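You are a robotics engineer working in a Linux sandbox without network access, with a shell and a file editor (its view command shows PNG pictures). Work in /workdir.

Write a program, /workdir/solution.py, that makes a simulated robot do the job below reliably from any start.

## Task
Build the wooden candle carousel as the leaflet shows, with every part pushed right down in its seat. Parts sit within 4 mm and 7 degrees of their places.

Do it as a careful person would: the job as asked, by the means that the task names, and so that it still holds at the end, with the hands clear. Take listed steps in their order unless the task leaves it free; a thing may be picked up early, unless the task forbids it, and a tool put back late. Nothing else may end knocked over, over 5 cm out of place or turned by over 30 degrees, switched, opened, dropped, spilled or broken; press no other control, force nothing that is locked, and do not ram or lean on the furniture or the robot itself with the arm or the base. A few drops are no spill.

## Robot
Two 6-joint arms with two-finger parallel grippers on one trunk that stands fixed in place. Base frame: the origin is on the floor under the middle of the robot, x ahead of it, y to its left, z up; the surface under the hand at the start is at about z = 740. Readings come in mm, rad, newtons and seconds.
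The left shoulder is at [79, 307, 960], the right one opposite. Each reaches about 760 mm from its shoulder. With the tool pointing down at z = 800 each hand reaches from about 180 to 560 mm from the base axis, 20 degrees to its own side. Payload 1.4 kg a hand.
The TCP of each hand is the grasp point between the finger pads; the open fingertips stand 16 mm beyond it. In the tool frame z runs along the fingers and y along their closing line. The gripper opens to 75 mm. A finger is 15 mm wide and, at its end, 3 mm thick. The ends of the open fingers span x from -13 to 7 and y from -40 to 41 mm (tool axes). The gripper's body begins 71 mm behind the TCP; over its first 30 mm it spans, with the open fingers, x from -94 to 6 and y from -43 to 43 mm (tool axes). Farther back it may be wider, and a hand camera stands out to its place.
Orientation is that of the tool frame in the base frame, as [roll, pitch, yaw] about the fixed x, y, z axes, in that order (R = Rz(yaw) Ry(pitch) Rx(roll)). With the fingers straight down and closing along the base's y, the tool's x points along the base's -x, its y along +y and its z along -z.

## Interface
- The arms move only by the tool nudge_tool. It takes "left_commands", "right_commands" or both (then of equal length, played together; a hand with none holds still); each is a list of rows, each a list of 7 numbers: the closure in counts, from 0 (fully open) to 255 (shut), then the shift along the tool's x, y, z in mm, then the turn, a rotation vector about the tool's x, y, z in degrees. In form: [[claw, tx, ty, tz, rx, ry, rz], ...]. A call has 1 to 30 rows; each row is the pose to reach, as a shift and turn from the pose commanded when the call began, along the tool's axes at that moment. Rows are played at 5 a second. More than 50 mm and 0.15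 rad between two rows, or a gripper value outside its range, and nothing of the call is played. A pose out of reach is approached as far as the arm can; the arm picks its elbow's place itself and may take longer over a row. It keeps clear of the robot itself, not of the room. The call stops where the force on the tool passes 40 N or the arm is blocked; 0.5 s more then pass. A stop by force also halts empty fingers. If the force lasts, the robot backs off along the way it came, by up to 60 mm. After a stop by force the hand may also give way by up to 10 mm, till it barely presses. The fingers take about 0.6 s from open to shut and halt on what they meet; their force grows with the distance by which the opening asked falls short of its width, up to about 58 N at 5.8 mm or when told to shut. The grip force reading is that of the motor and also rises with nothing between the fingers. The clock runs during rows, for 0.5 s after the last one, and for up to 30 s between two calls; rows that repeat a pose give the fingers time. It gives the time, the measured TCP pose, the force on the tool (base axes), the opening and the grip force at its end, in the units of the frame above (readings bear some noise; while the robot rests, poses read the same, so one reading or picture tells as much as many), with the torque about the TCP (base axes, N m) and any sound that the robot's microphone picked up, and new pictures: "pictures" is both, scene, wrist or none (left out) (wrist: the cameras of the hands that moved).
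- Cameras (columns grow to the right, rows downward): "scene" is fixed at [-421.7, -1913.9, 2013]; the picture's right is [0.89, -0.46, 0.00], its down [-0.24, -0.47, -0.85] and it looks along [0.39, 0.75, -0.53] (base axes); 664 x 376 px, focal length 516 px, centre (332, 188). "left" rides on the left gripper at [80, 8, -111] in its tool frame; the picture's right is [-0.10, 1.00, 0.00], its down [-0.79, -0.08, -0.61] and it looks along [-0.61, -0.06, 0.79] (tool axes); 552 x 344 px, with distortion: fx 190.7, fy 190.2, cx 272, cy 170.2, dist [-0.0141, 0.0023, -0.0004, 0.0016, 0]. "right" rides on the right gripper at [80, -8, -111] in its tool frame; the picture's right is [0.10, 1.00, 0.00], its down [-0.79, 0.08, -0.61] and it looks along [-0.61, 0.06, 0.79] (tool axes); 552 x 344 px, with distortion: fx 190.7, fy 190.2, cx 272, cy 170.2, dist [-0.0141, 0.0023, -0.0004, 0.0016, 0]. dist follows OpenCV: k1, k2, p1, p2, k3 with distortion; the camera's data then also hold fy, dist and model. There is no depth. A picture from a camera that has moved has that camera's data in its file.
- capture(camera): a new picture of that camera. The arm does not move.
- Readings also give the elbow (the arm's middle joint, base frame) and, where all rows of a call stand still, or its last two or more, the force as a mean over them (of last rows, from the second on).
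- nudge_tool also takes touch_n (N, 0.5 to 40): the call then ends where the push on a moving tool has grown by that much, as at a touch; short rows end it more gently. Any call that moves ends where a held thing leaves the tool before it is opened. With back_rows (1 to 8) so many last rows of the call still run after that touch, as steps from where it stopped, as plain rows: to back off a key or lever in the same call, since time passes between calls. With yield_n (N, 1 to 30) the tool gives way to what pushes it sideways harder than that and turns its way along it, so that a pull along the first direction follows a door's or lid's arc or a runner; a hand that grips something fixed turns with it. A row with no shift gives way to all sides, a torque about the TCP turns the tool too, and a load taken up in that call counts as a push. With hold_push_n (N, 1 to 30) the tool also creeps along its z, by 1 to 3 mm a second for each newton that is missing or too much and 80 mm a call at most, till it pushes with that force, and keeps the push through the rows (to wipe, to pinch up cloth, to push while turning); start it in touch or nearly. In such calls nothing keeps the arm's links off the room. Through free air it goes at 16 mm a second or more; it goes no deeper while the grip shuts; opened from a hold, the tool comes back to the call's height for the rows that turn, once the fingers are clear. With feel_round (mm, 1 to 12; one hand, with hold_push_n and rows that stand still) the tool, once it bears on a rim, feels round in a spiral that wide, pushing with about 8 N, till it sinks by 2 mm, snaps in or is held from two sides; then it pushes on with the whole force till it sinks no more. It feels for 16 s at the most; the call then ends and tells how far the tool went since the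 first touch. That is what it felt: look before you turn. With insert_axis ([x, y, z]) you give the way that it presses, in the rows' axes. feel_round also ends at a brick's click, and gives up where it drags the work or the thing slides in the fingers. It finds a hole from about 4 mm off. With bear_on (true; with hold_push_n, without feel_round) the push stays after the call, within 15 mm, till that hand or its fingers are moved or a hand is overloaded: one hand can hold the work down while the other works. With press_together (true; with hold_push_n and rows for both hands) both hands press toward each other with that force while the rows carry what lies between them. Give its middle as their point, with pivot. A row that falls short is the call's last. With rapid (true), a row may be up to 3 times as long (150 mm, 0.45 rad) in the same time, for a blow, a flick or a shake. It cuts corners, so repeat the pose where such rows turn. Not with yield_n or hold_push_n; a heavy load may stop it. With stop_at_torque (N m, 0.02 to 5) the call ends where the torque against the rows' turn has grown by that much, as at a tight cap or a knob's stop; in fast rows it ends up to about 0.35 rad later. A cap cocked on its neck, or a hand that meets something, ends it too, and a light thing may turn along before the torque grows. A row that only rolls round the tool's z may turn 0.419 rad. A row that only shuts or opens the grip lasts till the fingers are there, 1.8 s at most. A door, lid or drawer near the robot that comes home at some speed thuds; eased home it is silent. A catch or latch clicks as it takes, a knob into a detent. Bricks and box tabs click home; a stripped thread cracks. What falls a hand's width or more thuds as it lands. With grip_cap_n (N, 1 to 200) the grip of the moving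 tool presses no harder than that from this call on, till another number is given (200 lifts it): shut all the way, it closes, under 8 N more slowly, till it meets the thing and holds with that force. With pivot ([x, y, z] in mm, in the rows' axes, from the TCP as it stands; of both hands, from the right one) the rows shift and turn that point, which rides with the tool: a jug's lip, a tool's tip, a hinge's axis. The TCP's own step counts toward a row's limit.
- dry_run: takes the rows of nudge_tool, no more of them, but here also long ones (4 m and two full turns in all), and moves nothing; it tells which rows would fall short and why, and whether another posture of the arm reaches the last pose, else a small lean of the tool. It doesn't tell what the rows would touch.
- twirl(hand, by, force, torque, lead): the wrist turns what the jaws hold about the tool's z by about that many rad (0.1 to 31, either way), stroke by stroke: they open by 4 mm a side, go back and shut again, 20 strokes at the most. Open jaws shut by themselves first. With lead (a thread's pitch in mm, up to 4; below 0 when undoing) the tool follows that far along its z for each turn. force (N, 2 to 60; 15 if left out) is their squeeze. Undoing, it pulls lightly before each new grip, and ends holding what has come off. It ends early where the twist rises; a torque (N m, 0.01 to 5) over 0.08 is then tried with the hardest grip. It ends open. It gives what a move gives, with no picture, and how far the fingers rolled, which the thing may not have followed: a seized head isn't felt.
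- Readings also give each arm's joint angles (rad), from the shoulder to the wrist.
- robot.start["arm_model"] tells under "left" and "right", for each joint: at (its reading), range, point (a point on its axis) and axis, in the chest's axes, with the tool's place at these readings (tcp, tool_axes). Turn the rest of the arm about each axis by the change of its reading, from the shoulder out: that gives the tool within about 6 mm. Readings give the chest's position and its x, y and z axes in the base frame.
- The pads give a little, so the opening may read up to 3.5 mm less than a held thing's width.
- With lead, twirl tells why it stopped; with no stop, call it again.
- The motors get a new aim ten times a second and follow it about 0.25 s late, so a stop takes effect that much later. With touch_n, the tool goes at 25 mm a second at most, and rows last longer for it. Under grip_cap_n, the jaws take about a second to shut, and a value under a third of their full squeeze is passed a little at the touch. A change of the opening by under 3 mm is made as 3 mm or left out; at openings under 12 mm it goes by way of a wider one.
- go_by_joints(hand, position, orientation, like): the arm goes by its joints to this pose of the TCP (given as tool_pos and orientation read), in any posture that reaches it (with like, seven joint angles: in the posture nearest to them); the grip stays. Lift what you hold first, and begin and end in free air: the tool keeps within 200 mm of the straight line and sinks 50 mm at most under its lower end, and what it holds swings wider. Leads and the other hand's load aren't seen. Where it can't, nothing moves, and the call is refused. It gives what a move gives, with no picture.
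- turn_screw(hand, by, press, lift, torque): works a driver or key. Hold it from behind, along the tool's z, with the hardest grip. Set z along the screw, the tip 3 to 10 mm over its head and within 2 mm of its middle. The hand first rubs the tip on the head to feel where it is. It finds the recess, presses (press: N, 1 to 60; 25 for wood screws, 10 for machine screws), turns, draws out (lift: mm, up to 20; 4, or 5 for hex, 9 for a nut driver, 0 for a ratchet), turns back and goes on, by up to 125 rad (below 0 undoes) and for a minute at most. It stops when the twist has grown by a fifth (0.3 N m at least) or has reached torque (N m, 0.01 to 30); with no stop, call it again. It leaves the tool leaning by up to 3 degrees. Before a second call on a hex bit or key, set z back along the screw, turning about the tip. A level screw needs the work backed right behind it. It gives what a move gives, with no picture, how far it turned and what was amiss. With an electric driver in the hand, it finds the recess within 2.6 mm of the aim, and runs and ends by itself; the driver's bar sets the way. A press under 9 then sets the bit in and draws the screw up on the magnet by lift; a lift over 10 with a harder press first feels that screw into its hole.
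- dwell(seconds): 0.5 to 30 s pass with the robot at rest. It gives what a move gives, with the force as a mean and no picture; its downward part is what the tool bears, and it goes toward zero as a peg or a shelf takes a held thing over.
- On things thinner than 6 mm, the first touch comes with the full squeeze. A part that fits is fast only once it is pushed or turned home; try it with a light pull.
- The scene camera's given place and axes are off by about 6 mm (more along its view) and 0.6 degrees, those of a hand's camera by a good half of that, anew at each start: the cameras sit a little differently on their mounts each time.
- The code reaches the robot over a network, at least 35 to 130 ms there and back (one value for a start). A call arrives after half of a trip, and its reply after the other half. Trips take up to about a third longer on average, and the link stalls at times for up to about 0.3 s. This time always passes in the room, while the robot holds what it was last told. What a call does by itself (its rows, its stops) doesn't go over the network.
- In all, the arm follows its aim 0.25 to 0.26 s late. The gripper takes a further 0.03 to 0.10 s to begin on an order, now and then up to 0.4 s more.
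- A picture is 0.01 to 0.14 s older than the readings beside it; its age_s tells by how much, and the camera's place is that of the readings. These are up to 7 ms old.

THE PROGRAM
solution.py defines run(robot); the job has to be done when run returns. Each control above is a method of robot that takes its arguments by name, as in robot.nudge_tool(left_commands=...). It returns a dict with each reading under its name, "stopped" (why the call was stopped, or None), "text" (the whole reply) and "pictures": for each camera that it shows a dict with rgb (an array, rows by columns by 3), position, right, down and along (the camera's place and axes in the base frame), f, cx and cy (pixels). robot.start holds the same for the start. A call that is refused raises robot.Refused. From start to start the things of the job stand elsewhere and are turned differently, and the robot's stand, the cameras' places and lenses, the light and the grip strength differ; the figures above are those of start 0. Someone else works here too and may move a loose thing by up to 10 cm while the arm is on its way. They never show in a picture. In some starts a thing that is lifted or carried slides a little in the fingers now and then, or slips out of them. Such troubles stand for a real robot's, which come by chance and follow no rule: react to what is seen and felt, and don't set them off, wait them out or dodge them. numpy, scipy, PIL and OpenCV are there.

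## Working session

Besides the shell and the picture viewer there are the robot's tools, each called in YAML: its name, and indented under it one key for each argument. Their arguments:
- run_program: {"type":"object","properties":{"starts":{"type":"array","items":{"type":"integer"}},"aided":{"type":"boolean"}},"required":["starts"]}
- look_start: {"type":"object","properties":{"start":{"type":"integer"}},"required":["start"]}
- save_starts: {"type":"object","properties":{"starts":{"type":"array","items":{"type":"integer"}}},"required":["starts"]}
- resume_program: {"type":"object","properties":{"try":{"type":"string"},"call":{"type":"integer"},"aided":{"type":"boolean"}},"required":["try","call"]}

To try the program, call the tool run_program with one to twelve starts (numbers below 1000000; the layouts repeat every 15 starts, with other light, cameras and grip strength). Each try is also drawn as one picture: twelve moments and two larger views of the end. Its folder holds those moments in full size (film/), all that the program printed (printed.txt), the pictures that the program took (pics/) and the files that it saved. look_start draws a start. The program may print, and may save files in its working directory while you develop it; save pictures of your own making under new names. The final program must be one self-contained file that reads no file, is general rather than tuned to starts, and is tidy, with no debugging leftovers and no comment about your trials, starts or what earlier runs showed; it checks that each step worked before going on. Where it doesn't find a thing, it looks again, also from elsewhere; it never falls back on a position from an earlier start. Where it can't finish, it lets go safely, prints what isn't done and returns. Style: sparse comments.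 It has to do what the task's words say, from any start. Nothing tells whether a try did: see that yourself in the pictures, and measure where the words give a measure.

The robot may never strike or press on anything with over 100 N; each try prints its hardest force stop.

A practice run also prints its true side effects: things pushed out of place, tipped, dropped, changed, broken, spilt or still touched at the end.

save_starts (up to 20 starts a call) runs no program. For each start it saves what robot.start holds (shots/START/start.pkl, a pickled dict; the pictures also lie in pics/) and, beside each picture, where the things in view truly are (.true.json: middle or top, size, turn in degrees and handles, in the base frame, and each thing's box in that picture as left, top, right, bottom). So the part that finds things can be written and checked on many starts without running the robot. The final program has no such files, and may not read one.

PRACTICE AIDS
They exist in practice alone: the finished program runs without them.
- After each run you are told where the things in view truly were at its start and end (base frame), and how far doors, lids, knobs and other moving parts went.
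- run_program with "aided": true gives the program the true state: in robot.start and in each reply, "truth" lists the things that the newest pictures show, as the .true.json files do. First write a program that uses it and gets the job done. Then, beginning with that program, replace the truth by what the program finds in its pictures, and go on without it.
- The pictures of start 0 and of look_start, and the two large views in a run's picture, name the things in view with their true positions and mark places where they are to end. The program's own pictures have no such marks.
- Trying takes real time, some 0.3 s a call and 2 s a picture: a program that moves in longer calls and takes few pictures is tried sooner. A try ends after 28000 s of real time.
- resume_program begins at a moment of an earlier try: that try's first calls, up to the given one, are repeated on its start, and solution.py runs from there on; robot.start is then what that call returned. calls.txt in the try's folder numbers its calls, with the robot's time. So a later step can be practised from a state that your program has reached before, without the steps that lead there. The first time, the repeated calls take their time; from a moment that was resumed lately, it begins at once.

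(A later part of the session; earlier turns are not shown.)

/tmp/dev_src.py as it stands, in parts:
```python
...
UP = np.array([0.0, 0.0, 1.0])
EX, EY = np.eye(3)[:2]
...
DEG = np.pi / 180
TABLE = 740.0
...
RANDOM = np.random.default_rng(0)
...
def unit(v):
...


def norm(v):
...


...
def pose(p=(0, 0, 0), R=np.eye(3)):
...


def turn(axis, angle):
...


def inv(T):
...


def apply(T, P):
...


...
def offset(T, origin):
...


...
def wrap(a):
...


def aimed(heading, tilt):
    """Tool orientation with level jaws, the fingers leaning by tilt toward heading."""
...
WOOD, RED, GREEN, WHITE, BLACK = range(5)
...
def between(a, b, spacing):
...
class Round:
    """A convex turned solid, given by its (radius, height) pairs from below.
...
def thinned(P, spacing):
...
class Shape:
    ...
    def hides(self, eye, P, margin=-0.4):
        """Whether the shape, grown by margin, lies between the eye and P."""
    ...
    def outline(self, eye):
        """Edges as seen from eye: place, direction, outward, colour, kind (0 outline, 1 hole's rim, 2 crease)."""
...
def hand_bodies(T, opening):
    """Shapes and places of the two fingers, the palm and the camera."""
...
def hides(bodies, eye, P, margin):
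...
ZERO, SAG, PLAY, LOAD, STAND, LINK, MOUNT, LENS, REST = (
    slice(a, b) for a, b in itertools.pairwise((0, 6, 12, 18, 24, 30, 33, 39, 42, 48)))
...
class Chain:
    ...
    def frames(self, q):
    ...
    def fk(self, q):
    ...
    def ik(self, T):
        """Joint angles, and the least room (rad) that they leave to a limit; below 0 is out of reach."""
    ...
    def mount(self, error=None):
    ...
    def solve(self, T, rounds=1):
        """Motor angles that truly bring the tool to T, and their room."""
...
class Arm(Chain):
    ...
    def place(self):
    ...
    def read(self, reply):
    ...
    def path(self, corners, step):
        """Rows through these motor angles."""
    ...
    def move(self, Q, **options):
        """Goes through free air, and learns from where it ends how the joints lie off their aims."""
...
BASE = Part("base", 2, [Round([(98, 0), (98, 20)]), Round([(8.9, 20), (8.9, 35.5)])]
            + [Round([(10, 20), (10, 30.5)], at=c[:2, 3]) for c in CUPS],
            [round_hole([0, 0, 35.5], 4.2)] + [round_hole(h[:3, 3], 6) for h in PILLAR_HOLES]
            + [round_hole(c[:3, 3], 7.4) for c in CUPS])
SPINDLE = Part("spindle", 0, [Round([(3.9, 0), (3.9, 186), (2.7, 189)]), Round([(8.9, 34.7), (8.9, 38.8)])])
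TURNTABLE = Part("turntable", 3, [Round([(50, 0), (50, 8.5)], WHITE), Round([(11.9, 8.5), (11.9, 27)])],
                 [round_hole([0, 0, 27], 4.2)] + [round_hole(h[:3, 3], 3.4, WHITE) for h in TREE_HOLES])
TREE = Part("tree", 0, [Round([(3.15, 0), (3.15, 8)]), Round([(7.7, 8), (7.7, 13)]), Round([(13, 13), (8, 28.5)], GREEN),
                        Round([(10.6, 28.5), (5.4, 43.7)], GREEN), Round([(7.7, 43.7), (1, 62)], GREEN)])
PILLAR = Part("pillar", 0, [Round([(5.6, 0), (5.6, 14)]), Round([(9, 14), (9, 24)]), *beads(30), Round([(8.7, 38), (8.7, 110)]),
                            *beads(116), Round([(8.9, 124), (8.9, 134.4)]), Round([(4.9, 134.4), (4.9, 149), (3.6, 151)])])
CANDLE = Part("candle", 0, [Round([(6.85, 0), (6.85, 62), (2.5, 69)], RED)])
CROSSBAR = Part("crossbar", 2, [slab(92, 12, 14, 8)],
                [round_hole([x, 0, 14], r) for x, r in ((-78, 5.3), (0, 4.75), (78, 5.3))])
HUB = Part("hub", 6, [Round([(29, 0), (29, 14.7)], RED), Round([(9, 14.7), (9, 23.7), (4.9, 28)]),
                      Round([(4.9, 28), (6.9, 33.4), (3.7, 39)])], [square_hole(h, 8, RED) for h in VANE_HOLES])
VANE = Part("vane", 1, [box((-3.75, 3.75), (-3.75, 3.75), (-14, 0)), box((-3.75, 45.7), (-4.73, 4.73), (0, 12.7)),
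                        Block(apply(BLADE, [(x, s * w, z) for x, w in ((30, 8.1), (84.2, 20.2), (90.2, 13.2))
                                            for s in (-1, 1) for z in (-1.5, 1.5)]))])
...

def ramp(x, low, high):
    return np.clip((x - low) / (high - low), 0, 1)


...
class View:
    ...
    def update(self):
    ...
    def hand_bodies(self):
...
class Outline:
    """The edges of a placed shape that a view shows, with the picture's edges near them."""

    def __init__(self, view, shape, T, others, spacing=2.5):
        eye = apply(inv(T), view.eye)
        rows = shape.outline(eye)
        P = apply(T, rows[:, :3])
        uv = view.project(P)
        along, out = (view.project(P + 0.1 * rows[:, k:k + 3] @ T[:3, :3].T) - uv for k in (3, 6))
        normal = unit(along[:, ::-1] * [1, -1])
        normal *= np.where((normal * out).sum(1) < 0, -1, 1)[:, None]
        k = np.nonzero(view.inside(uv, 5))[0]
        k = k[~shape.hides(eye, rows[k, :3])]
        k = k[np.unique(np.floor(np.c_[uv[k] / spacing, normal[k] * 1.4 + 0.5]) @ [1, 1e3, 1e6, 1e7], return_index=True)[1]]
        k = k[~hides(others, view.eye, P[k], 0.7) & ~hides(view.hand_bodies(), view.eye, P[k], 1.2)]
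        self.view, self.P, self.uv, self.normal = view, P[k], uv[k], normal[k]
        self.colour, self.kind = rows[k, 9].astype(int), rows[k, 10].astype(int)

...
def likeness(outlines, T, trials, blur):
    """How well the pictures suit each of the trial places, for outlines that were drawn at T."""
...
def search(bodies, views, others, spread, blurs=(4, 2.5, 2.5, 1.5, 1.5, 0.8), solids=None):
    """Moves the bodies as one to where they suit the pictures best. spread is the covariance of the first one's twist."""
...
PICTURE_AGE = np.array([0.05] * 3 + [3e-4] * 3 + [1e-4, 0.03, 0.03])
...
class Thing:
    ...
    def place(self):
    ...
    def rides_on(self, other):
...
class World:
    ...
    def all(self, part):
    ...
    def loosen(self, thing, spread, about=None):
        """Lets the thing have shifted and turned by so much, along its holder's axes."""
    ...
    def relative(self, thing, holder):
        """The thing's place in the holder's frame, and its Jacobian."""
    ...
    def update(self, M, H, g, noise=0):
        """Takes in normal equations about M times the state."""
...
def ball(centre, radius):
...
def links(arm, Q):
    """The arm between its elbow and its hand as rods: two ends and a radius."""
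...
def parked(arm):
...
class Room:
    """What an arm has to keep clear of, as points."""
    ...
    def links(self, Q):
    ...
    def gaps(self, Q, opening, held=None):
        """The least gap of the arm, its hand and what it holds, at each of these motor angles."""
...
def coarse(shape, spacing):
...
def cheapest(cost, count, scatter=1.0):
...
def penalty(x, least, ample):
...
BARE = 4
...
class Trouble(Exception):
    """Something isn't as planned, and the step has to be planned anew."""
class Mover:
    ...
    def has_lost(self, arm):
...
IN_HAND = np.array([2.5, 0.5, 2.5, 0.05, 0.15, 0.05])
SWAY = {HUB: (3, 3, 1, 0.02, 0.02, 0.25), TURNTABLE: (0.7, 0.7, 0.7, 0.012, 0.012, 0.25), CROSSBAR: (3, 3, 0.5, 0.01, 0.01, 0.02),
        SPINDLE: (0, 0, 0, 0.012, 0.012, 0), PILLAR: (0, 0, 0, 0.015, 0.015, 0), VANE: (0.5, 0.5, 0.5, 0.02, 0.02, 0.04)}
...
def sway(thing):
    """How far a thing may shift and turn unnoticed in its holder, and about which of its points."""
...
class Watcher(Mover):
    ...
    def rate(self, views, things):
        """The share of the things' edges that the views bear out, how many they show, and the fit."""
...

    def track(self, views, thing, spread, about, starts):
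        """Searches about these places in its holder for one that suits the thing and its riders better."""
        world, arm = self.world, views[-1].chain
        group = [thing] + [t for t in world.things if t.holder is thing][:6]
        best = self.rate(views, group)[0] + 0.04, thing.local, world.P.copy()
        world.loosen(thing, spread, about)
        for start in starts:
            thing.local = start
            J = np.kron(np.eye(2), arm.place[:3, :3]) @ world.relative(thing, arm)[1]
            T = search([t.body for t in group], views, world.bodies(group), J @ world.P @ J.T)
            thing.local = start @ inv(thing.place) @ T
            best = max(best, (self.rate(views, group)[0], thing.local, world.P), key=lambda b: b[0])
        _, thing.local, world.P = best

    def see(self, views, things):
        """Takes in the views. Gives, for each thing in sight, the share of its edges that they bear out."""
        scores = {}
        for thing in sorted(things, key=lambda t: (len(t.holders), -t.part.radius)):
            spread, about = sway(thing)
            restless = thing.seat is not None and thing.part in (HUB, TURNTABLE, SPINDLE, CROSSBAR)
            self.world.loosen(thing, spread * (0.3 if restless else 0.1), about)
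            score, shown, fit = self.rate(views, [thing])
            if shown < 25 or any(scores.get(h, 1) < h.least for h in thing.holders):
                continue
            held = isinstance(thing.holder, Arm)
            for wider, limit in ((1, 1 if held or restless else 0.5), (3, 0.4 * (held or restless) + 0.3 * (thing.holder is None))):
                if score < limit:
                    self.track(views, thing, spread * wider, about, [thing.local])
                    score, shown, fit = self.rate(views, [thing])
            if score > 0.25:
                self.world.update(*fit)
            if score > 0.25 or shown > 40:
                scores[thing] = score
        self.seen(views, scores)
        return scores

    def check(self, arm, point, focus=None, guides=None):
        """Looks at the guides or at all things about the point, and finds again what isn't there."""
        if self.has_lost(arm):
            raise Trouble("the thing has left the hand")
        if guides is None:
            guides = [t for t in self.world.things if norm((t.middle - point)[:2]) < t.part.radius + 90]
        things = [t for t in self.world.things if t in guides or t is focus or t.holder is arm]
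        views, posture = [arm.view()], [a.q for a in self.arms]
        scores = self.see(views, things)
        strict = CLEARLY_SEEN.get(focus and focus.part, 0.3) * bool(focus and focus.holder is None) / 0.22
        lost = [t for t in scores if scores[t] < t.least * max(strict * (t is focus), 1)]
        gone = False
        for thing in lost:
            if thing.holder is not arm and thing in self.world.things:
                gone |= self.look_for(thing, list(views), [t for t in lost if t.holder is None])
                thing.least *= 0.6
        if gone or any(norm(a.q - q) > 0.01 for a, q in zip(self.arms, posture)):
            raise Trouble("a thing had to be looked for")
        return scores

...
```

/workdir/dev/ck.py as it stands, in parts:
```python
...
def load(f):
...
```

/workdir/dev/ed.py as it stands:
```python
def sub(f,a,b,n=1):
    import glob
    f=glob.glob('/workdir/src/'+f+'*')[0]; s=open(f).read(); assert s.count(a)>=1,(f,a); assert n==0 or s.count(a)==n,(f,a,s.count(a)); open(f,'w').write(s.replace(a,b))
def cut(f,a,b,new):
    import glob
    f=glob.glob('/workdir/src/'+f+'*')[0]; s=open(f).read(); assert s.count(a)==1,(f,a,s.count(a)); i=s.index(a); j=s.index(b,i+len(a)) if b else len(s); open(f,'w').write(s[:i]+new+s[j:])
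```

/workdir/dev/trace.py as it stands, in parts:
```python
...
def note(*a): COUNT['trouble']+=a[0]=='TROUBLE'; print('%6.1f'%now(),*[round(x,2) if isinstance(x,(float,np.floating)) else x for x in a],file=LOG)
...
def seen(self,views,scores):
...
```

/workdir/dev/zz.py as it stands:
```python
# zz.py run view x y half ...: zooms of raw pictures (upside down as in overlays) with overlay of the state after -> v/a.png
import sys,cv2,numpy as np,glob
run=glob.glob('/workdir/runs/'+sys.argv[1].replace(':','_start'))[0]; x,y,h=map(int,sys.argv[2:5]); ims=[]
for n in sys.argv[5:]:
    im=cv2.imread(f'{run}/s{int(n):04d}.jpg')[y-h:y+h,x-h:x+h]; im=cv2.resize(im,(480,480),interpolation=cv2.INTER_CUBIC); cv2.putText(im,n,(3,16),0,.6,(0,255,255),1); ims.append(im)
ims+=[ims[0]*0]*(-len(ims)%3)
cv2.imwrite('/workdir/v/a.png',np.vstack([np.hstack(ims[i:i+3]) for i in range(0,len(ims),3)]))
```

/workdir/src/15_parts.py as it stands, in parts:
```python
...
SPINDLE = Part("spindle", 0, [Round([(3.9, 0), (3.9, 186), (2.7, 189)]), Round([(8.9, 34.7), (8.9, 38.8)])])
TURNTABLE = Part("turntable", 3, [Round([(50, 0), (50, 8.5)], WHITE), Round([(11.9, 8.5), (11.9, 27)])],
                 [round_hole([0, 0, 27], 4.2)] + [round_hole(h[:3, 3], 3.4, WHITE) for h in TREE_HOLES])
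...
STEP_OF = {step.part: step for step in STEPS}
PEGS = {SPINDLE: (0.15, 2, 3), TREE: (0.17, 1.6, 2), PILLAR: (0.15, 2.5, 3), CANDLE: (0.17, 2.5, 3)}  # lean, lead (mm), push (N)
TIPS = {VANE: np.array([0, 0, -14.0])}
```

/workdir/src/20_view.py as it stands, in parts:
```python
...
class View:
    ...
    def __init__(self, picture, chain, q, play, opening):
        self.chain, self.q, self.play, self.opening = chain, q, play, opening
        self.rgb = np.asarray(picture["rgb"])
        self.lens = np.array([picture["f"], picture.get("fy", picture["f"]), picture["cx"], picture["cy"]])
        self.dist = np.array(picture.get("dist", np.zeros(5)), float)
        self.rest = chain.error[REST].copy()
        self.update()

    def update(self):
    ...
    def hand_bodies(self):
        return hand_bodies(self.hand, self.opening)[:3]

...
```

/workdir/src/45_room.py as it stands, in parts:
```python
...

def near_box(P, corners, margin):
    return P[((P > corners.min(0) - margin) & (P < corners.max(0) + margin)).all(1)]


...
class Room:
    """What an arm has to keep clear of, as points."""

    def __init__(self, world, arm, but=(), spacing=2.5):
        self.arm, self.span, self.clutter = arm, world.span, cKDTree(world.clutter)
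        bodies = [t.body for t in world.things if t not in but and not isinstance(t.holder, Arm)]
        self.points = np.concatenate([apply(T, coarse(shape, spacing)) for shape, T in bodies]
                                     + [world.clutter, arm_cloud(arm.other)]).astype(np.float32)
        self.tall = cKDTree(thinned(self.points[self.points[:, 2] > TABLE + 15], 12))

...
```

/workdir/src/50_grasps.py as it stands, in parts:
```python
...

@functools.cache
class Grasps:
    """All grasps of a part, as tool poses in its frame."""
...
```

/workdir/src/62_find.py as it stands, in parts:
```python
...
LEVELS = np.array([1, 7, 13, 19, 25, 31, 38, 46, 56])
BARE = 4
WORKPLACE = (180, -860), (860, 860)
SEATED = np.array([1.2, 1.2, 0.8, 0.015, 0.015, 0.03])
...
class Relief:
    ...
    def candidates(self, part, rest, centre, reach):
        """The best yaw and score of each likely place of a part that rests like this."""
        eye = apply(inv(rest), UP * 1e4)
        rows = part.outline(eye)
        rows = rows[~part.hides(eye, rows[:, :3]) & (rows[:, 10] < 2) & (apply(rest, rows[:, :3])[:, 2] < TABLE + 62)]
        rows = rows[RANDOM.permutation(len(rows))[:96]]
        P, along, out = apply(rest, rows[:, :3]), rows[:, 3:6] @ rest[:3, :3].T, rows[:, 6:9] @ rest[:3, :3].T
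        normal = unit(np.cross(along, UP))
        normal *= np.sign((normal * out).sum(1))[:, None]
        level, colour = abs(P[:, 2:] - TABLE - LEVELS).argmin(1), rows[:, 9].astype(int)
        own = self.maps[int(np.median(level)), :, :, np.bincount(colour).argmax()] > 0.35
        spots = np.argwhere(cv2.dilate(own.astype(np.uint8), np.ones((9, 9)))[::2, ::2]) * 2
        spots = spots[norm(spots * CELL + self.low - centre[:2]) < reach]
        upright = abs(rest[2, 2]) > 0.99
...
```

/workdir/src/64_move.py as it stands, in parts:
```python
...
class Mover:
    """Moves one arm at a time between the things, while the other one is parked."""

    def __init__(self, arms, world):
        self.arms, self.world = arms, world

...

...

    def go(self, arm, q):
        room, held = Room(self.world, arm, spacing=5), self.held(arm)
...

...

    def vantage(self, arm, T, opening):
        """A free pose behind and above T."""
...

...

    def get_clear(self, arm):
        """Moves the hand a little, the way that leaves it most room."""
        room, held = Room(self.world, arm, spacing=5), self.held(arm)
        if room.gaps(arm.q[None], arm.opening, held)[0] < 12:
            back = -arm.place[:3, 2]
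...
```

```bash
cd /workdir
python3 - <<'E'
exec(open('/workdir/dev/ed.py').read())
# parts
sub('15','[Round([(50, 0), (50, 8.5)], WHITE), Round([(11.9, 8.5), (11.9, 27)])]','[Round([(50, 8.3), (50, 8.5)], WHITE), Round([(50, 0), (50, 8.3)]), Round([(11.9, 8.5), (11.9, 27)])]')
sub('15','PEGS = {SPINDLE: (0.15, 2, 3), TREE: (0.17, 1.6, 2), PILLAR: (0.15, 2.5, 3), CANDLE: (0.17, 2.5, 3)}','PEGS = {SPINDLE: (0.15, 1.8, 3), TREE: (0.17, 1.4, 2), PILLAR: (0.15, 2, 3), CANDLE: (0.15, 2, 2.5)}')
sub('15','TIPS = {VANE','WHEELS = TURNTABLE, HUB\nTIPS = {VANE')
# view
sub('20','''        self.rest = chain.error[REST].copy()
''','''        self.rest = chain.error[REST].copy()
        self.other_hand = hand_bodies(chain.other.place, chain.other.opening)
''')
sub('20','return hand_bodies(self.hand, self.opening)[:3]','return hand_bodies(self.hand, self.opening)[:3] + self.other_hand')
# room
cut('45','@functools.cache\ndef arm_cloud','def near_box','''def is_parked(arm):
    return norm(arm.q - parked(arm)) < 0.12


@functools.lru_cache(12)
def arm_cloud(arm, posture):
    """Points that lie well around the arm."""
    q = np.array(posture)
    rods = links(arm, q) + [(*arm.frames(q)[0][1:3], 50)] + [(*apply(arm.fk(q), [[x, 0, -120], [0, 0, -20]]), 45) for x in (-60, 70)]
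    return thinned(np.concatenate([ball(p, r + 25) for a, b, r in rods for p in between(a, b, 25)]), 20)


''')
cut('45','    """What an arm has to keep clear of, as points."""','        self.tall =','''    """What an arm has to keep clear of, as points. The other arm is parked, or in each of the given postures."""

    def __init__(self, world, arm, but=(), spacing=2.5, postures=None):
        self.arm, self.span, self.clutter = arm, world.span, cKDTree(world.clutter)
        bodies = [t.body for t in world.things if t not in but and t.holder is not arm]
        clouds = [arm_cloud(arm.other, tuple(q.round(2))) for q in ([parked(arm.other)] if postures is None else postures)]
        self.points = np.concatenate([apply(T, coarse(shape, spacing)) for shape, T in bodies]
                                     + [world.clutter, *clouds]).astype(np.float32)
''')
# moving
cut('64','    def go(self, arm, q):','    def vantage','''    def room(self, arm):
        return Room(self.world, arm, spacing=5, postures=[arm.other.q])

    def go(self, arm, q):
        room, held = self.room(arm), self.held(arm)
        if room.gaps(q[None], arm.opening, held)[0] < -2:
            raise Trouble("something is in the way")
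        way = room.way(arm.q, q, arm.opening, held, 24) or room.way(arm.q, q, arm.opening, held, 10)
        if way is None:
            raise Trouble("no free way")
        arm.move(arm.path(way, 32))

    def park(self, arm):
        if not is_parked(arm):
            self.go(arm, parked(arm))

    def travel(self, arm, T):
        q, slack = arm.solve(T, 2)
        if slack < 0.01:
            raise Trouble("out of reach")
        try:
            self.park(arm.other)
        except Trouble:
            self.park(arm)
            self.park(arm.other)
        self.go(arm, q)

''')
sub('64','''    def get_clear(self, arm):
        """Moves the hand a little, the way that leaves it most room."""
        room, held = Room(self.world, arm, spacing=5), self.held(arm)
''','''    def post_lookout(self, worker, poses, sights, screens):
        """Brings the other hand's camera to where it sees these points from the side, while the worker is in these poses."""
        arm, point, n = worker.other, sights.mean(0), 12000
        heading = np.arctan2(*(point - arm.points[0])[1::-1]) + RANDOM.uniform(-1.3, 1.3, n)
        slope, distance = RANDOM.uniform(0.2, 1, n), RANDOM.uniform(170, 480, n)
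        rays = aimed(heading, np.pi / 2 - slope)
        in_picture = turn(EY, RANDOM.normal(0, 0.3, n)) @ turn(EX, RANDOM.uniform(-0.62, -0.2, n))
        T = pose(point - rays[:, :3, 2] * distance[:, None]) @ rays @ turn(UP, RANDOM.normal(np.pi / 2, 0.7, n)) @ in_picture
        x, y, z = np.moveaxis(apply(inv(T), sights), -1, 0)
        across = unit((point - (poses[0] @ worker.mount())[:3, 3]) * [1, 1, 0])
        cost = distance / 70 + 2 * abs(slope - 0.6) + 5 * (np.c_[np.cos(heading), np.sin(heading)] @ across[:2]) ** 2
        cost += 4 * ((abs(x) > 1.1 * z) | (y < -0.8 * z) | (y > -0.1 * z)).mean(1)
        eyes, T = T[:, :3, 3], T @ inv(arm.mount())
        k = np.nonzero((arm.ik(T)[1] > 0.1) & (T[:, 2, 3] < 1170))[0]
        k = k[cheapest(cost[k], 500, 0.6)]
        Q, slack = arm.solve(T[k])
        room = Room(self.world, arm, spacing=5, postures=[worker.q, *worker.solve(poses)[0]])
        cost = cost[k] + penalty(slack, 0.06, 0.2) + penalty(room.gaps(Q, arm.opening), 15, 28)
        screens = screens + hand_bodies(poses[0], worker.opening)
        some = cheapest(cost, 40, 0.2)
        cost = cost[some] + [8 * hides(screens, eye, sights, 2).mean() for eye in eyes[k[some]]]
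        #D note("  lookout", len(k), len(some), *[(round(cost[j], 1), np.round([distance[k[some[j]]], slope[k[some[j]]] / DEG, wrap(heading[k[some[j]]] - np.arctan2(*across[1::-1])) / DEG])) for j in np.argsort(cost)[:1]])
        for j in some[np.argsort(cost)[:4]]:
            with contextlib.suppress(Trouble):
                return self.go(arm, Q[j])

    def get_clear(self, arm):
        """Moves the hand a little, the way that leaves it most room."""
        room, held = self.room(arm), self.held(arm)
''')
sub('64','"""Moves one arm at a time between the things, while the other one is parked."""','"""Moves one arm at a time between the things."""')
sub('62','''        rows = rows[~part.hides(eye, rows[:, :3]) & (rows[:, 10] < 2) & (apply(rest, rows[:, :3])[:, 2] < TABLE + 62)]
''','''        rows = rows[~part.hides(eye, rows[:, :3]) & (rows[:, 10] < 2) & (apply(rest, rows[:, :3])[:, 2] < TABLE + 66)]
        if not len(rows):
            return np.zeros((0, 4, 4)), np.zeros(0)
''')
sub('62','BARE = 4\n','')
E
grep -n "BARE\|inner\[..., 4\]" src/*.py; cat dev/t_find.py
```

```text
src/35_fit.py:101:        total += ((edge * (0.4 + 0.6 * own) + 0.25 * (own - inner[..., 4])) * (o.kind < 2)).sum(1)
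exec(open('/workdir/dev/sv.py').read())
NAMES['red candle']=CANDLE
def gauge(known,T):
    a=np.array([apply(pl,p.middle)[:2] for p,pl in known if p in(BASE,HUB,TURNTABLE,CROSSBAR)]); b=np.array([next(t['centre'][:2] for t in T if NAMES.get(t['name']) is p) for p,pl in known if p in(BASE,HUB,TURNTABLE,CROSSBAR)])
    za,zb=(a-a.mean(0))@[1,1j],(b-b.mean(0))@[1,1j]; return pose([*b.mean(0),0])@turn(UP,np.angle((zb*za.conj()).sum()))@pose([*-a.mean(0),0])
def report(known,scores,T):
    G=gauge(known,T); out=f'g{np.arctan2(G[1,0],G[0,0])/DEG:.1f}'; last=None
    for (part,pl),s in zip(known,scores):
        if part is not last: out+=f' {part.name[:3]}'+' MISSING'*(KIT[part]-sum(p is part for p,_ in known)); last=part
        pl=G@pl; m=apply(pl,part.middle); tt=[t for t in T if NAMES.get(t['name']) is part]; out+=f' {100*s:.0f}'
        if tt and part is not CANDLE:
            t=min(tt,key=lambda t:norm(m-t['centre'])); e=m-t['centre']
            dy=wrap((np.arctan2(pl[1,0],pl[0,0])-t['yaw']*DEG)*part.turns)/DEG if part in(VANE,BASE,CROSSBAR) else 0; dt=np.arccos(pl[2,2])/DEG-t['tilt']
            if norm(e)>6 or abs(dy)>8 or abs(dt)>8: out+=f'[BAD {m.round()} e{e.round()} y{dy:.0f} t{dt:.0f}]'
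    return out+''.join(' NO '+p.name for p in KIT if all(q is not p for q,_ in known))
if __name__=='__main__':
  for n in map(int,sys.argv[1:]):
    A,V,T,P=calibrated(n); t0=time.time(); T=truths(n)+T
    F=find_kit(V,[],KIT); known=[(p,pl) for p,pl,s in F]; S=[s for *_,s in F]; t1=time.time(); C=find_clutter(V,known)
    import resource
    print(n,report(known,S,T),'%.0fs %.0fs'%(t1-t0,time.time()-t1),len(C),resource.getrusage(0).ru_maxrss>>10,'MB',flush=True); pickle.dump([(p.name,T) for p,T in known],open(f'v/found{n}.pkl','wb')); pickle.dump(C,open(f'v/clutter{n}.pkl','wb'))
```

```bash
cd /workdir; python3 - <<'E'
exec(open('/workdir/dev/ed.py').read())
sub('20','''def ramp(x, low, high):''','''BARE = 4


def ramp(x, low, high):''')
sub('35','inner[..., 4]','inner[..., BARE]')
sub('35','''    def __init__(self, view, shape, T, others, spacing=2.5):
        eye = apply(inv(T), view.eye)
        rows = shape.outline(eye)
''','''    def __init__(self, view, shape, T, others, spacing=2.5, only_holes=False):
        eye = apply(inv(T), view.eye)
        rows = shape.outline(eye)
        rows = rows[rows[:, 10] == 1] if only_holes else rows
''')
sub('66','''SWAY = {HUB: (3, 3, 1, 0.02, 0.02, 0.25), TURNTABLE: (0.7, 0.7, 0.7, 0.012, 0.012, 0.25), CROSSBAR: (3, 3, 0.5, 0.01, 0.01, 0.02),''',
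'''SWAY = {HUB: (3, 3, 1, 0.025, 0.025, 0.08), TURNTABLE: (0.8, 0.8, 0.7, 0.02, 0.02, 0.08), CROSSBAR: (3, 3, 0.5, 0.01, 0.01, 0.02),''')
cut('66','    def track(self','    def check(self','''    def track(self, views, thing, spread, about, starts):
        """Searches about these places in its holder for one that suits the thing and its riders better."""
        world, arm = self.world, views[-1].chain
        group = [thing] + [t for t in world.things if t.holder is thing and thing.part not in WHEELS][:6]
        best = self.rate(views, group)[0] + 0.03, thing.local, world.P.copy()
        world.loosen(thing, spread, about)
        for start in starts:
            thing.local = start
            J = np.kron(np.eye(2), arm.place[:3, :3]) @ world.relative(thing, arm)[1]
            doubt = J @ world.P @ J.T + np.diag(PICTURE_AGE[:6] ** 2)
            T = search([t.body for t in group], views, world.bodies(group), doubt)
            leap = offset(T, thing.place)
            thing.local = start @ inv(thing.place) @ T
            merit = self.rate(views, group)[0] - min(0.002 * leap @ np.linalg.solve(doubt, leap), 0.1)
            best = max(best, (merit, thing.local, world.P), key=lambda b: b[0])
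        _, thing.local, world.P = best

    def follow_turn(self, views, wheel):
        """Finds how far the turntable or the hub has turned, by its holes and its riders."""
        group = [t for t in self.world.things if t.rides_on(wheel)]
        others, best = self.world.bodies(group), (0, 0)
        for middle in 0.26 * np.array([0, 1, -1, 2, -2, 3, -3, 4, -4]):
            T, angles = wheel.place @ turn(UP, middle), middle + np.linspace(-0.12, 0.12, 13)
            placed = [(t.part, T @ inv(wheel.place) @ t.place) for t in group]
            outlines = [Outline(view, *body, others + placed[:k] + placed[k + 1:], 1.5 if group[k] is wheel else 4, group[k] is wheel)
                        for view in views for k, body in enumerate(placed)]
            count = sum(len(o.P) for o in outlines)
            merit = likeness([o for o in outlines if len(o.P)], T, wheel.place @ turn(UP, angles), 1.2) * count / (count + 10)
            merit -= 0.1 * abs(angles) + 0.06 * ramp(abs(angles), 0.02, 0.1)
            best = max(best, (merit.max() * (not middle or merit.max() > 0.3), angles[merit.argmax()]))
            if best[0] > 0.5:
                break
        #D if abs(best[1]) > 0.05: note("    turned", wheel.part.name, best[1] / DEG, best[0])
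        wheel.local = wheel.local @ turn(UP, best[1])
        self.world.loosen(wheel, [0, 0, 0, 0, 0, min(abs(best[1]), 0.04)])

    def see(self, views, things):
        """Takes in the views. Gives, for each thing in sight, the share of its edges that they bear out."""
        scores = {}
        for thing in sorted(things, key=lambda t: (len(t.holders), -t.part.radius)):
            spread, about = sway(thing)
            restless = thing.seat is not None and thing.part in (*WHEELS, SPINDLE, CROSSBAR, PILLAR)
            self.world.loosen(thing, spread * (0.3 if restless else 0.1), about)
            score, shown, fit = self.rate(views, [thing])
            if shown < 25 or any(scores.get(h, 1) < h.least for h in thing.holders):
                continue
            held = isinstance(thing.holder, Arm)
            for wider, limit in ((1, 1 if held else 0.5 + 0.15 * restless), (3, 0.4 * (held or restless) + 0.3 * (thing.holder is None))):
                if score < limit:
                    self.track(views, thing, spread * wider, about, [thing.local])
                    score, shown, fit = self.rate(views, [thing])
            if restless and thing.part in WHEELS and score > 0.25:
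                self.follow_turn(views, thing)
                score, shown, fit = self.rate(views, [thing])
            if score > 0.25:
                self.world.update(*fit)
            if score > 0.25 or shown > 40:
                scores[thing] = score
        #D self.seen(views, scores)
        return scores

''')
sub('66','''    def check(self, arm, point, focus=None, guides=None):
        """Looks at the guides or at all things about the point, and finds again what isn't there."""
        if self.has_lost(arm):
            raise Trouble("the thing has left the hand")
        if guides is None:
            guides = [t for t in self.world.things if norm((t.middle - point)[:2]) < t.part.radius + 90]
        things = [t for t in self.world.things if t in guides or t is focus or t.holder is arm]
''','''    def check(self, arm, point, focus=None):
        """Looks at all things about the point, and finds again what isn't there."""
        if self.has_lost(arm):
            raise Trouble("the thing has left the hand")
        things = [t for t in self.world.things if norm((t.middle - point)[:2]) < t.part.radius + 90 or t is focus or t.holder is arm]
''')
sub('66','if thing.holder is not arm and thing in self.world.things:','if not isinstance(thing.holder, Arm) and thing in self.world.things:')
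E
cat > dev/t_turn.py <<'E'
exec(open('/workdir/dev/ck.py').read())
import re
for run,sees in (('033_start5',[23,24,25,26,27,31,32,33,34,35,36,38,42,43,44,45,46,80]),('033_start1',[23,24,25,26,27,28])):
    L=open(f'/workdir/runs/{run}/log.txt').read()
    for n in sees:
        vn=int(re.search(rf'see#{n} (\d+)',L)[1]); out=[]
        for d in (0,.15,-.4,.7):
            j=load(f'/workdir/runs/{run}/v{vn:04d}.pkl'); w=j.world; tt,=w.all(TURNTABLE); l0=tt.local.copy(); tt.local=tt.local@turn(UP,d); j.seen=lambda *a:None; note=lambda *a:None
            t=time.process_time(); s=j.see([j.v],[*w.all(BASE),*w.all(SPINDLE),tt]+[x for x in w.things if isinstance(x.holder,Arm)]); out.append('%.2f %5.1f %.1fs'%(s.get(tt,0),offset(tt.local,l0)[5]/DEG,time.process_time()-t))
        e=unit(j.v.eye-tt.middle); print(run[-1],n,'elev %.0f'%(np.arcsin(e[2])/DEG),'riders',sum(x.holder is tt for x in w.things),' | '.join(out))
E
export OMP_NUM_THREADS=1 OPENBLAS_NUM_THREADS=1; python3 dev/t_turn.py
```

```text
5 23 elev 34 riders 0 0.62   0.2 0.4s | 0.63   0.3 0.4s | 0.47 -22.9 0.4s | 0.48  40.2 0.4s
5 24 elev 20 riders 0 0.71   0.7 0.5s | 0.71   0.9 0.5s | 0.71   0.8 0.6s | 0.59  41.5 0.6s
5 25 elev 16 riders 0 0.65  -0.3 0.7s | 0.65   0.1 0.7s | 0.55 -23.0 0.7s | 0.56  41.2 0.6s
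5 26 elev 12 riders 0 0.66  -6.7 0.5s | 0.61  15.6 0.5s | 0.56 -32.3 0.6s | 0.57  38.1 0.6s
5 27 elev 16 riders 1 0.61   0.5 0.6s | 0.60   5.4 0.6s | 0.63 -20.2 0.6s | 0.56  37.2 0.6s
5 31 elev 34 riders 1 0.64  -0.2 0.4s | 0.66  -0.4 0.4s | 0.59 -21.7 0.4s | 0.54  39.1 0.4s
5 32 elev 20 riders 1 0.69   0.6 0.4s | 0.69   0.6 0.5s | 0.69   0.6 0.6s | 0.69   0.6 0.6s
5 33 elev 16 riders 1 0.67   0.5 0.5s | 0.68   0.6 0.6s | 0.67   0.6 0.6s | 0.67   0.7 0.6s
5 34 elev 12 riders 1 0.57  -0.8 0.6s | 0.55   5.8 0.6s | 0.56 -25.8 0.6s | 0.47  39.0 0.6s
5 35 elev 17 riders 2 0.67   3.4 0.2s | 0.67   5.6 0.2s | 0.67   6.2 0.3s | 0.48  42.0 0.3s
5 36 elev 76 riders 2 0.77  -1.9 0.2s | 0.77  -2.2 0.2s | 0.77  -2.2 0.2s | 0.77  -2.2 0.2s
5 38 elev 77 riders 2 0.74  -3.4 0.3s | 0.74  -3.4 0.3s | 0.74  -3.5 0.4s | 0.62  41.8 0.4s
5 42 elev 33 riders 2 0.68  -0.8 0.2s | 0.68  -1.0 0.4s | 0.68  -0.9 0.5s | 0.68  -0.9 0.4s
5 43 elev 22 riders 2 0.64   0.3 0.5s | 0.64   0.5 0.5s | 0.64   0.4 0.5s | 0.64   0.4 0.6s
5 44 elev 19 riders 2 0.66   1.1 0.4s | 0.66   1.0 0.5s | 0.66   1.1 0.5s | 0.66   1.1 0.5s
5 45 elev 13 riders 2 0.62   3.5 0.7s | 0.62   2.4 0.7s | 0.61   2.4 0.7s | 0.61   2.7 0.7s
5 46 elev 17 riders 3 0.67   2.0 0.2s | 0.68   8.3 0.2s | 0.64 -22.3 0.3s | 0.64  39.7 0.3s
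5 80 elev 55 riders 3 0.63   0.1 0.3s | 0.63  -0.3 0.4s | 0.64   0.3 0.4s | 0.63  -0.8 0.4s
1 23 elev 29 riders 0 0.77  -0.9 0.2s | 0.77  -0.9 0.2s | 0.77  -0.9 0.2s | 0.77  -0.9 0.3s
1 24 elev 13 riders 0 0.76   0.8 0.2s | 0.76   0.8 0.2s | 0.77   0.7 0.3s | 0.76   0.8 0.3s
1 25 elev 10 riders 0 0.74   0.6 0.2s | 0.74   0.7 0.3s | 0.74   0.6 0.3s | 0.74   0.8 0.4s
1 26 elev 5 riders 0 0.70  -3.5 0.4s | 0.68  -1.5 0.4s | 0.62 -27.2 0.4s | 0.58  36.8 0.4s
1 27 elev 10 riders 1 0.44   8.6 0.3s | 0.55   6.4 0.3s | 0.51 -31.9 0.4s | 0.49  57.3 0.2s
1 28 elev 9 riders 0 0.45   1.6 0.2s | 0.45   6.3 0.2s | 0.63 -14.9 0.3s | 0.41  39.5 0.2s
```

```bash
cd /workdir; cat > dev/t_turn2.py <<'E'
exec(open('/workdir/dev/ck.py').read())
import re
note=lambda *a:None
def curve(j,views,wheel,blur):
    group=[t for t in j.world.things if t.rides_on(wheel)]; others=j.world.bodies(group); out=[]
    for middle in 0.26*np.arange(-4,5):
        T,angles=wheel.place@turn(UP,middle),middle+np.linspace(-.12,.12,13)
        placed=[(t.part,T@inv(wheel.place)@t.place) for t in group]
        O=[Outline(v,*b,others+placed[:k]+placed[k+1:],1.5 if group[k] is wheel else 4,group[k] is wheel) for v in views for k,b in enumerate(placed)]
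        m=likeness([o for o in O if len(o.P)],T,wheel.place@turn(UP,angles),blur); out.append('%3.0f/%-3d'%(100*m.max(),sum(len(o.P) for o in O)))
    return ' '.join(out)
for run,sees in (('033_start5',[23,24,25,31,35,38,46]),('033_start1',[23,25,27])):
    L=open(f'/workdir/runs/{run}/log.txt').read()
    for n in sees:
        vn=int(re.search(rf'see#{n} (\d+)',L)[1])
        j=load(f'/workdir/runs/{run}/v{vn:04d}.pkl'); w=j.world; tt,=w.all(TURNTABLE); j.seen=lambda *a:None
        j.see([j.v],[*w.all(BASE),*w.all(SPINDLE),tt]+[x for x in w.things if isinstance(x.holder,Arm)])
        for b in (0.6,1.2): print(run[-1],n,b,curve(j,[j.v],tt,b))
E
export OMP_NUM_THREADS=1 OPENBLAS_NUM_THREADS=1; python3 dev/t_turn2.py;  python3 dev/zz.py 033:5 555 400 150 23 25 31 35 38 46
```

```text
5 23 0.6  16/43   16/46   17/44   16/41   68/30   16/31   15/33   14/43   15/46 
5 23 1.2  16/43   16/46   17/44   17/41   53/30   17/31   15/33   14/43   15/46 
5 24 0.6  38/50   29/44   29/55   28/54   75/39   28/40   29/41   28/54   38/52 
5 24 1.2  36/50   28/44   28/55   27/54   61/39   28/40   28/41   27/54   36/52 
5 25 0.6  24/39   23/40   23/41   14/54   31/40   20/38   21/39   22/43   24/38 
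5 25 1.2  22/39   21/40   21/41   14/54   23/40   19/38   19/39   21/43   22/38 
5 31 0.6  10/82   22/74   32/77   39/79   53/86   17/87   13/84    8/81    4/67 
5 31 1.2   9/82   23/74   34/77   40/79   48/86   19/87   13/84    8/81    4/67 
5 35 0.6  11/126  20/130  22/141  43/138  57/125  22/131  12/94   11/81   15/79 
5 35 1.2  11/126  20/130  22/141  42/138  52/125  25/131  12/94   11/81   14/79 
5 38 0.6   7/88    8/88   16/85   29/99   64/107  33/115  12/110  10/107   5/105
5 38 1.2   8/88    8/88   16/85   31/99   61/107  34/115  13/110  10/107   5/105
5 46 0.6  11/185  15/184  29/175  36/178  55/181  27/177  19/161  22/170  11/192
5 46 1.2  12/185  16/184  29/175  37/178  52/181  29/177  19/161  21/170  12/192
1 23 0.6  33/40   35/40   35/37   35/46   91/54   34/47   31/51   30/52   34/44 
1 23 1.2  30/40   31/40   31/37   32/46   68/54   31/47   29/51   29/52   32/44 
1 25 0.6  28/31   31/35   36/35   41/33   61/34   35/45   30/45   31/46   27/33 
1 25 1.2  28/31   31/35   36/35   43/33   59/34   36/45   33/45   33/46   27/33 
1 27 0.6  23/85   23/87   18/93   37/89   46/104  26/111   9/112   1/110   6/107
1 27 1.2  24/85   24/87   19/93   38/89   47/104  27/111   9/112   1/110   7/107
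```

View /workdir/v/a.png

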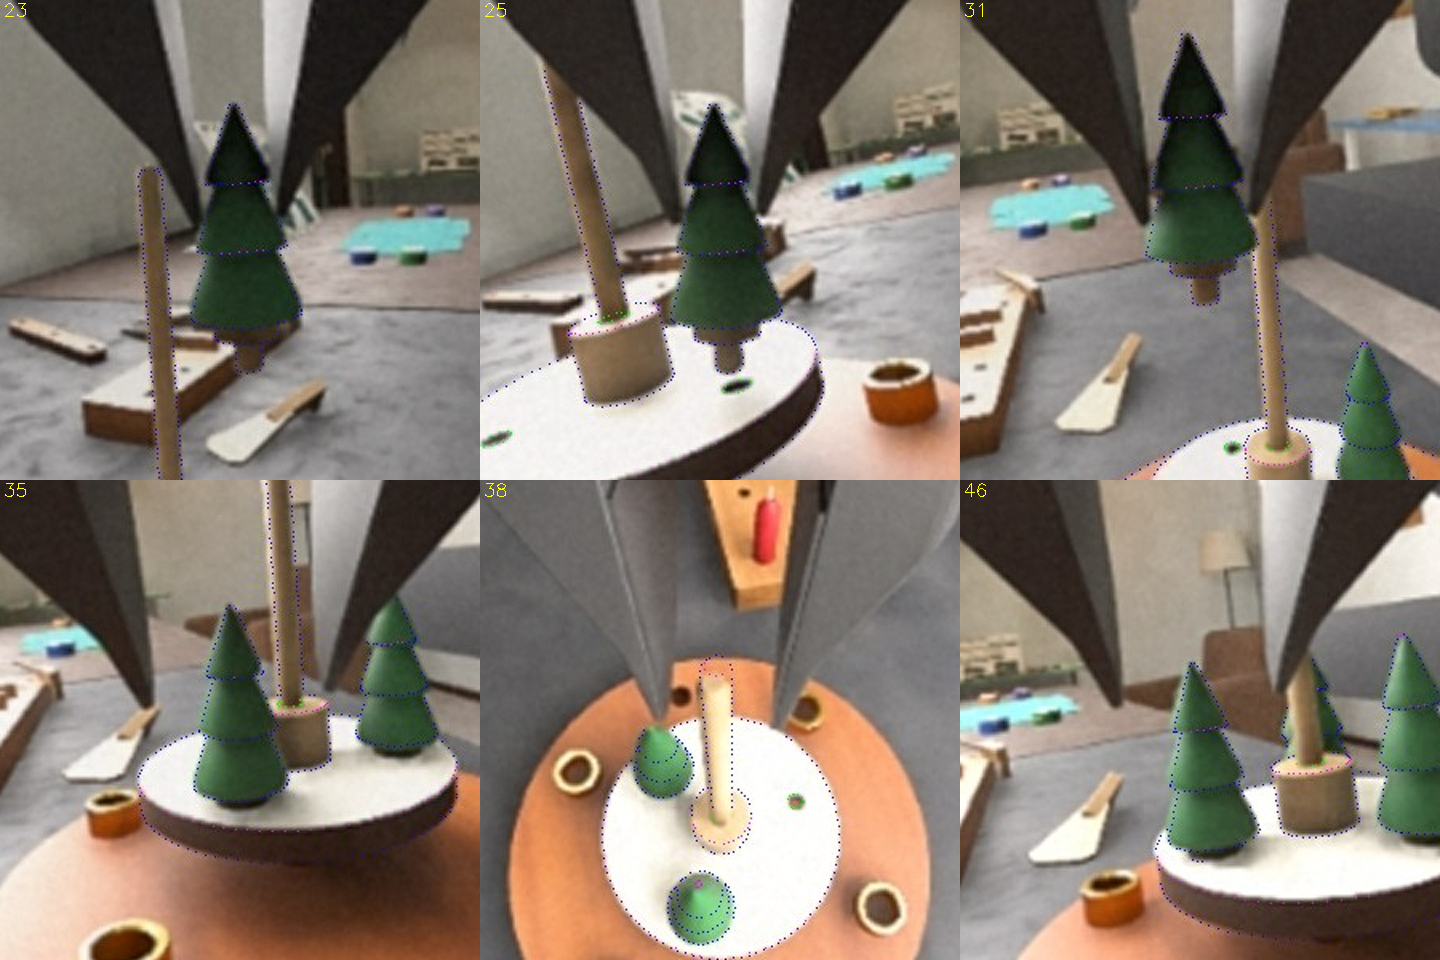

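```bash
cd /workdir; python3 - <<'E'
exec(open('/workdir/dev/ed.py').read())
sub('66','''            if restless and thing.part in WHEELS and score > 0.25:
                self.follow_turn(views, thing)
                score, shown, fit = self.rate(views, [thing])
            if score > 0.25:
                self.world.update(*fit)
''','''            if score > 0.25:
                self.world.update(*fit)
                if restless and thing.part in WHEELS and self.follow_turn(views, thing):
                    score, shown, fit = self.rate(views, [thing])
                    self.world.update(*fit)
''')
sub('66','''        wheel.local = wheel.local @ turn(UP, best[1])
        self.world.loosen(wheel, [0, 0, 0, 0, 0, min(abs(best[1]), 0.04)])
''','''        if abs(best[1]) > 0.03:
            wheel.local = wheel.local @ turn(UP, best[1])
            self.world.loosen(wheel, [0.3, 0.3, 0.3, 0.005, 0.005, 0.05])
            return True
''')
sub('66','turn(UP, angles), 1.2)','turn(UP, angles), 0.7)')
sub('66','if best[0] > 0.5:','if best[0] > 0.55:')
sub('66','"""Finds how far the turntable or the hub has turned, by its holes and its riders."""','"""Finds how far the turntable or the hub has turned, by its holes and its riders. Tells whether it has."""')
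E
export OMP_NUM_THREADS=1 OPENBLAS_NUM_THREADS=1; python3 dev/t_turn.py
```

```text
5 23 elev 34 riders 0 0.63   0.2 0.4s | 0.60   1.0 0.4s | 0.62   0.3 0.4s | 0.62   0.3 0.4s
5 24 elev 20 riders 0 0.71   0.7 0.5s | 0.70   1.6 0.4s | 0.71   0.8 0.6s | 0.71   0.7 0.6s
5 25 elev 16 riders 0 0.65  -0.2 0.6s | 0.63   1.1 0.6s | 0.55 -23.0 0.7s | 0.56  40.0 0.6s
5 26 elev 12 riders 0 0.66  -6.7 0.6s | 0.60  14.0 0.6s | 0.56 -32.1 0.6s | 0.58  36.9 0.6s
5 27 elev 16 riders 1 0.64 -19.2 0.5s | 0.61   8.1 0.5s | 0.63 -20.3 0.5s | 0.57  38.5 0.5s
5 31 elev 34 riders 1 0.64  -0.1 0.4s | 0.67  -0.4 0.4s | 0.66  -0.3 0.5s | 0.65  -0.3 0.4s
5 32 elev 20 riders 1 0.69   0.6 0.5s | 0.69   0.6 0.5s | 0.69   0.6 0.6s | 0.69   0.6 0.6s
5 33 elev 16 riders 1 0.67   0.7 0.5s | 0.68   0.7 0.6s | 0.68   0.7 0.6s | 0.68   0.8 0.6s
5 34 elev 12 riders 1 0.57  -1.0 0.6s | 0.61   4.4 0.6s | 0.60   3.8 0.6s | 0.47  39.0 0.5s
5 35 elev 17 riders 2 0.66   1.8 0.2s | 0.69  -0.4 0.2s | 0.69   0.1 0.3s | 0.69   0.3 0.3s
5 36 elev 77 riders 2 0.77  -1.9 0.2s | 0.79  -2.1 0.2s | 0.79  -2.1 0.3s | 0.79  -2.1 0.3s
5 38 elev 77 riders 2 0.73  -3.4 0.2s | 0.76  -3.2 0.2s | 0.75  -3.3 0.4s | 0.75  -3.3 0.3s
5 42 elev 33 riders 2 0.68  -0.8 0.2s | 0.70  -0.4 0.4s | 0.70  -0.5 0.3s | 0.70  -0.5 0.3s
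5 43 elev 22 riders 2 0.64   0.3 0.4s | 0.64   0.4 0.4s | 0.64   0.4 0.4s | 0.64   0.4 0.4s
5 44 elev 19 riders 2 0.65   0.8 0.4s | 0.66   1.0 0.5s | 0.66   1.0 0.5s | 0.66   1.0 0.5s
5 45 elev 13 riders 2 0.62   2.6 0.7s | 0.61   1.2 0.7s | 0.62   2.5 0.7s | 0.63   2.8 0.8s
5 46 elev 17 riders 3 0.69   0.6 0.2s | 0.70   0.3 0.2s | 0.70  -0.2 0.3s | 0.70  -0.3 0.3s
5 80 elev 55 riders 3 0.63   0.1 0.3s | 0.65  -0.3 0.4s | 0.64   0.3 0.4s | 0.65   0.3 0.4s
1 23 elev 29 riders 0 0.77  -0.9 0.2s | 0.72   0.2 0.2s | 0.77  -1.0 0.2s | 0.77  -1.0 0.3s
1 24 elev 13 riders 0 0.76   0.7 0.2s | 0.69   3.1 0.2s | 0.73  -0.8 0.3s | 0.76   0.6 0.4s
1 25 elev 10 riders 0 0.74   0.6 0.2s | 0.74   0.5 0.3s | 0.74   0.6 0.4s | 0.74   0.7 0.4s
1 26 elev 5 riders 0 0.68   1.3 0.3s | 0.68   1.4 0.3s | 0.62 -27.2 0.3s | 0.69  -1.1 0.3s
1 27 elev 10 riders 1 0.43   2.7 0.2s | 0.54   6.6 0.2s | 0.51 -31.9 0.4s | 0.50  56.9 0.2s
1 28 elev 9 riders 0 0.46   2.2 0.2s | 0.45   6.0 0.2s | 0.63 -14.9 0.3s | 0.42  40.4 0.2s
```

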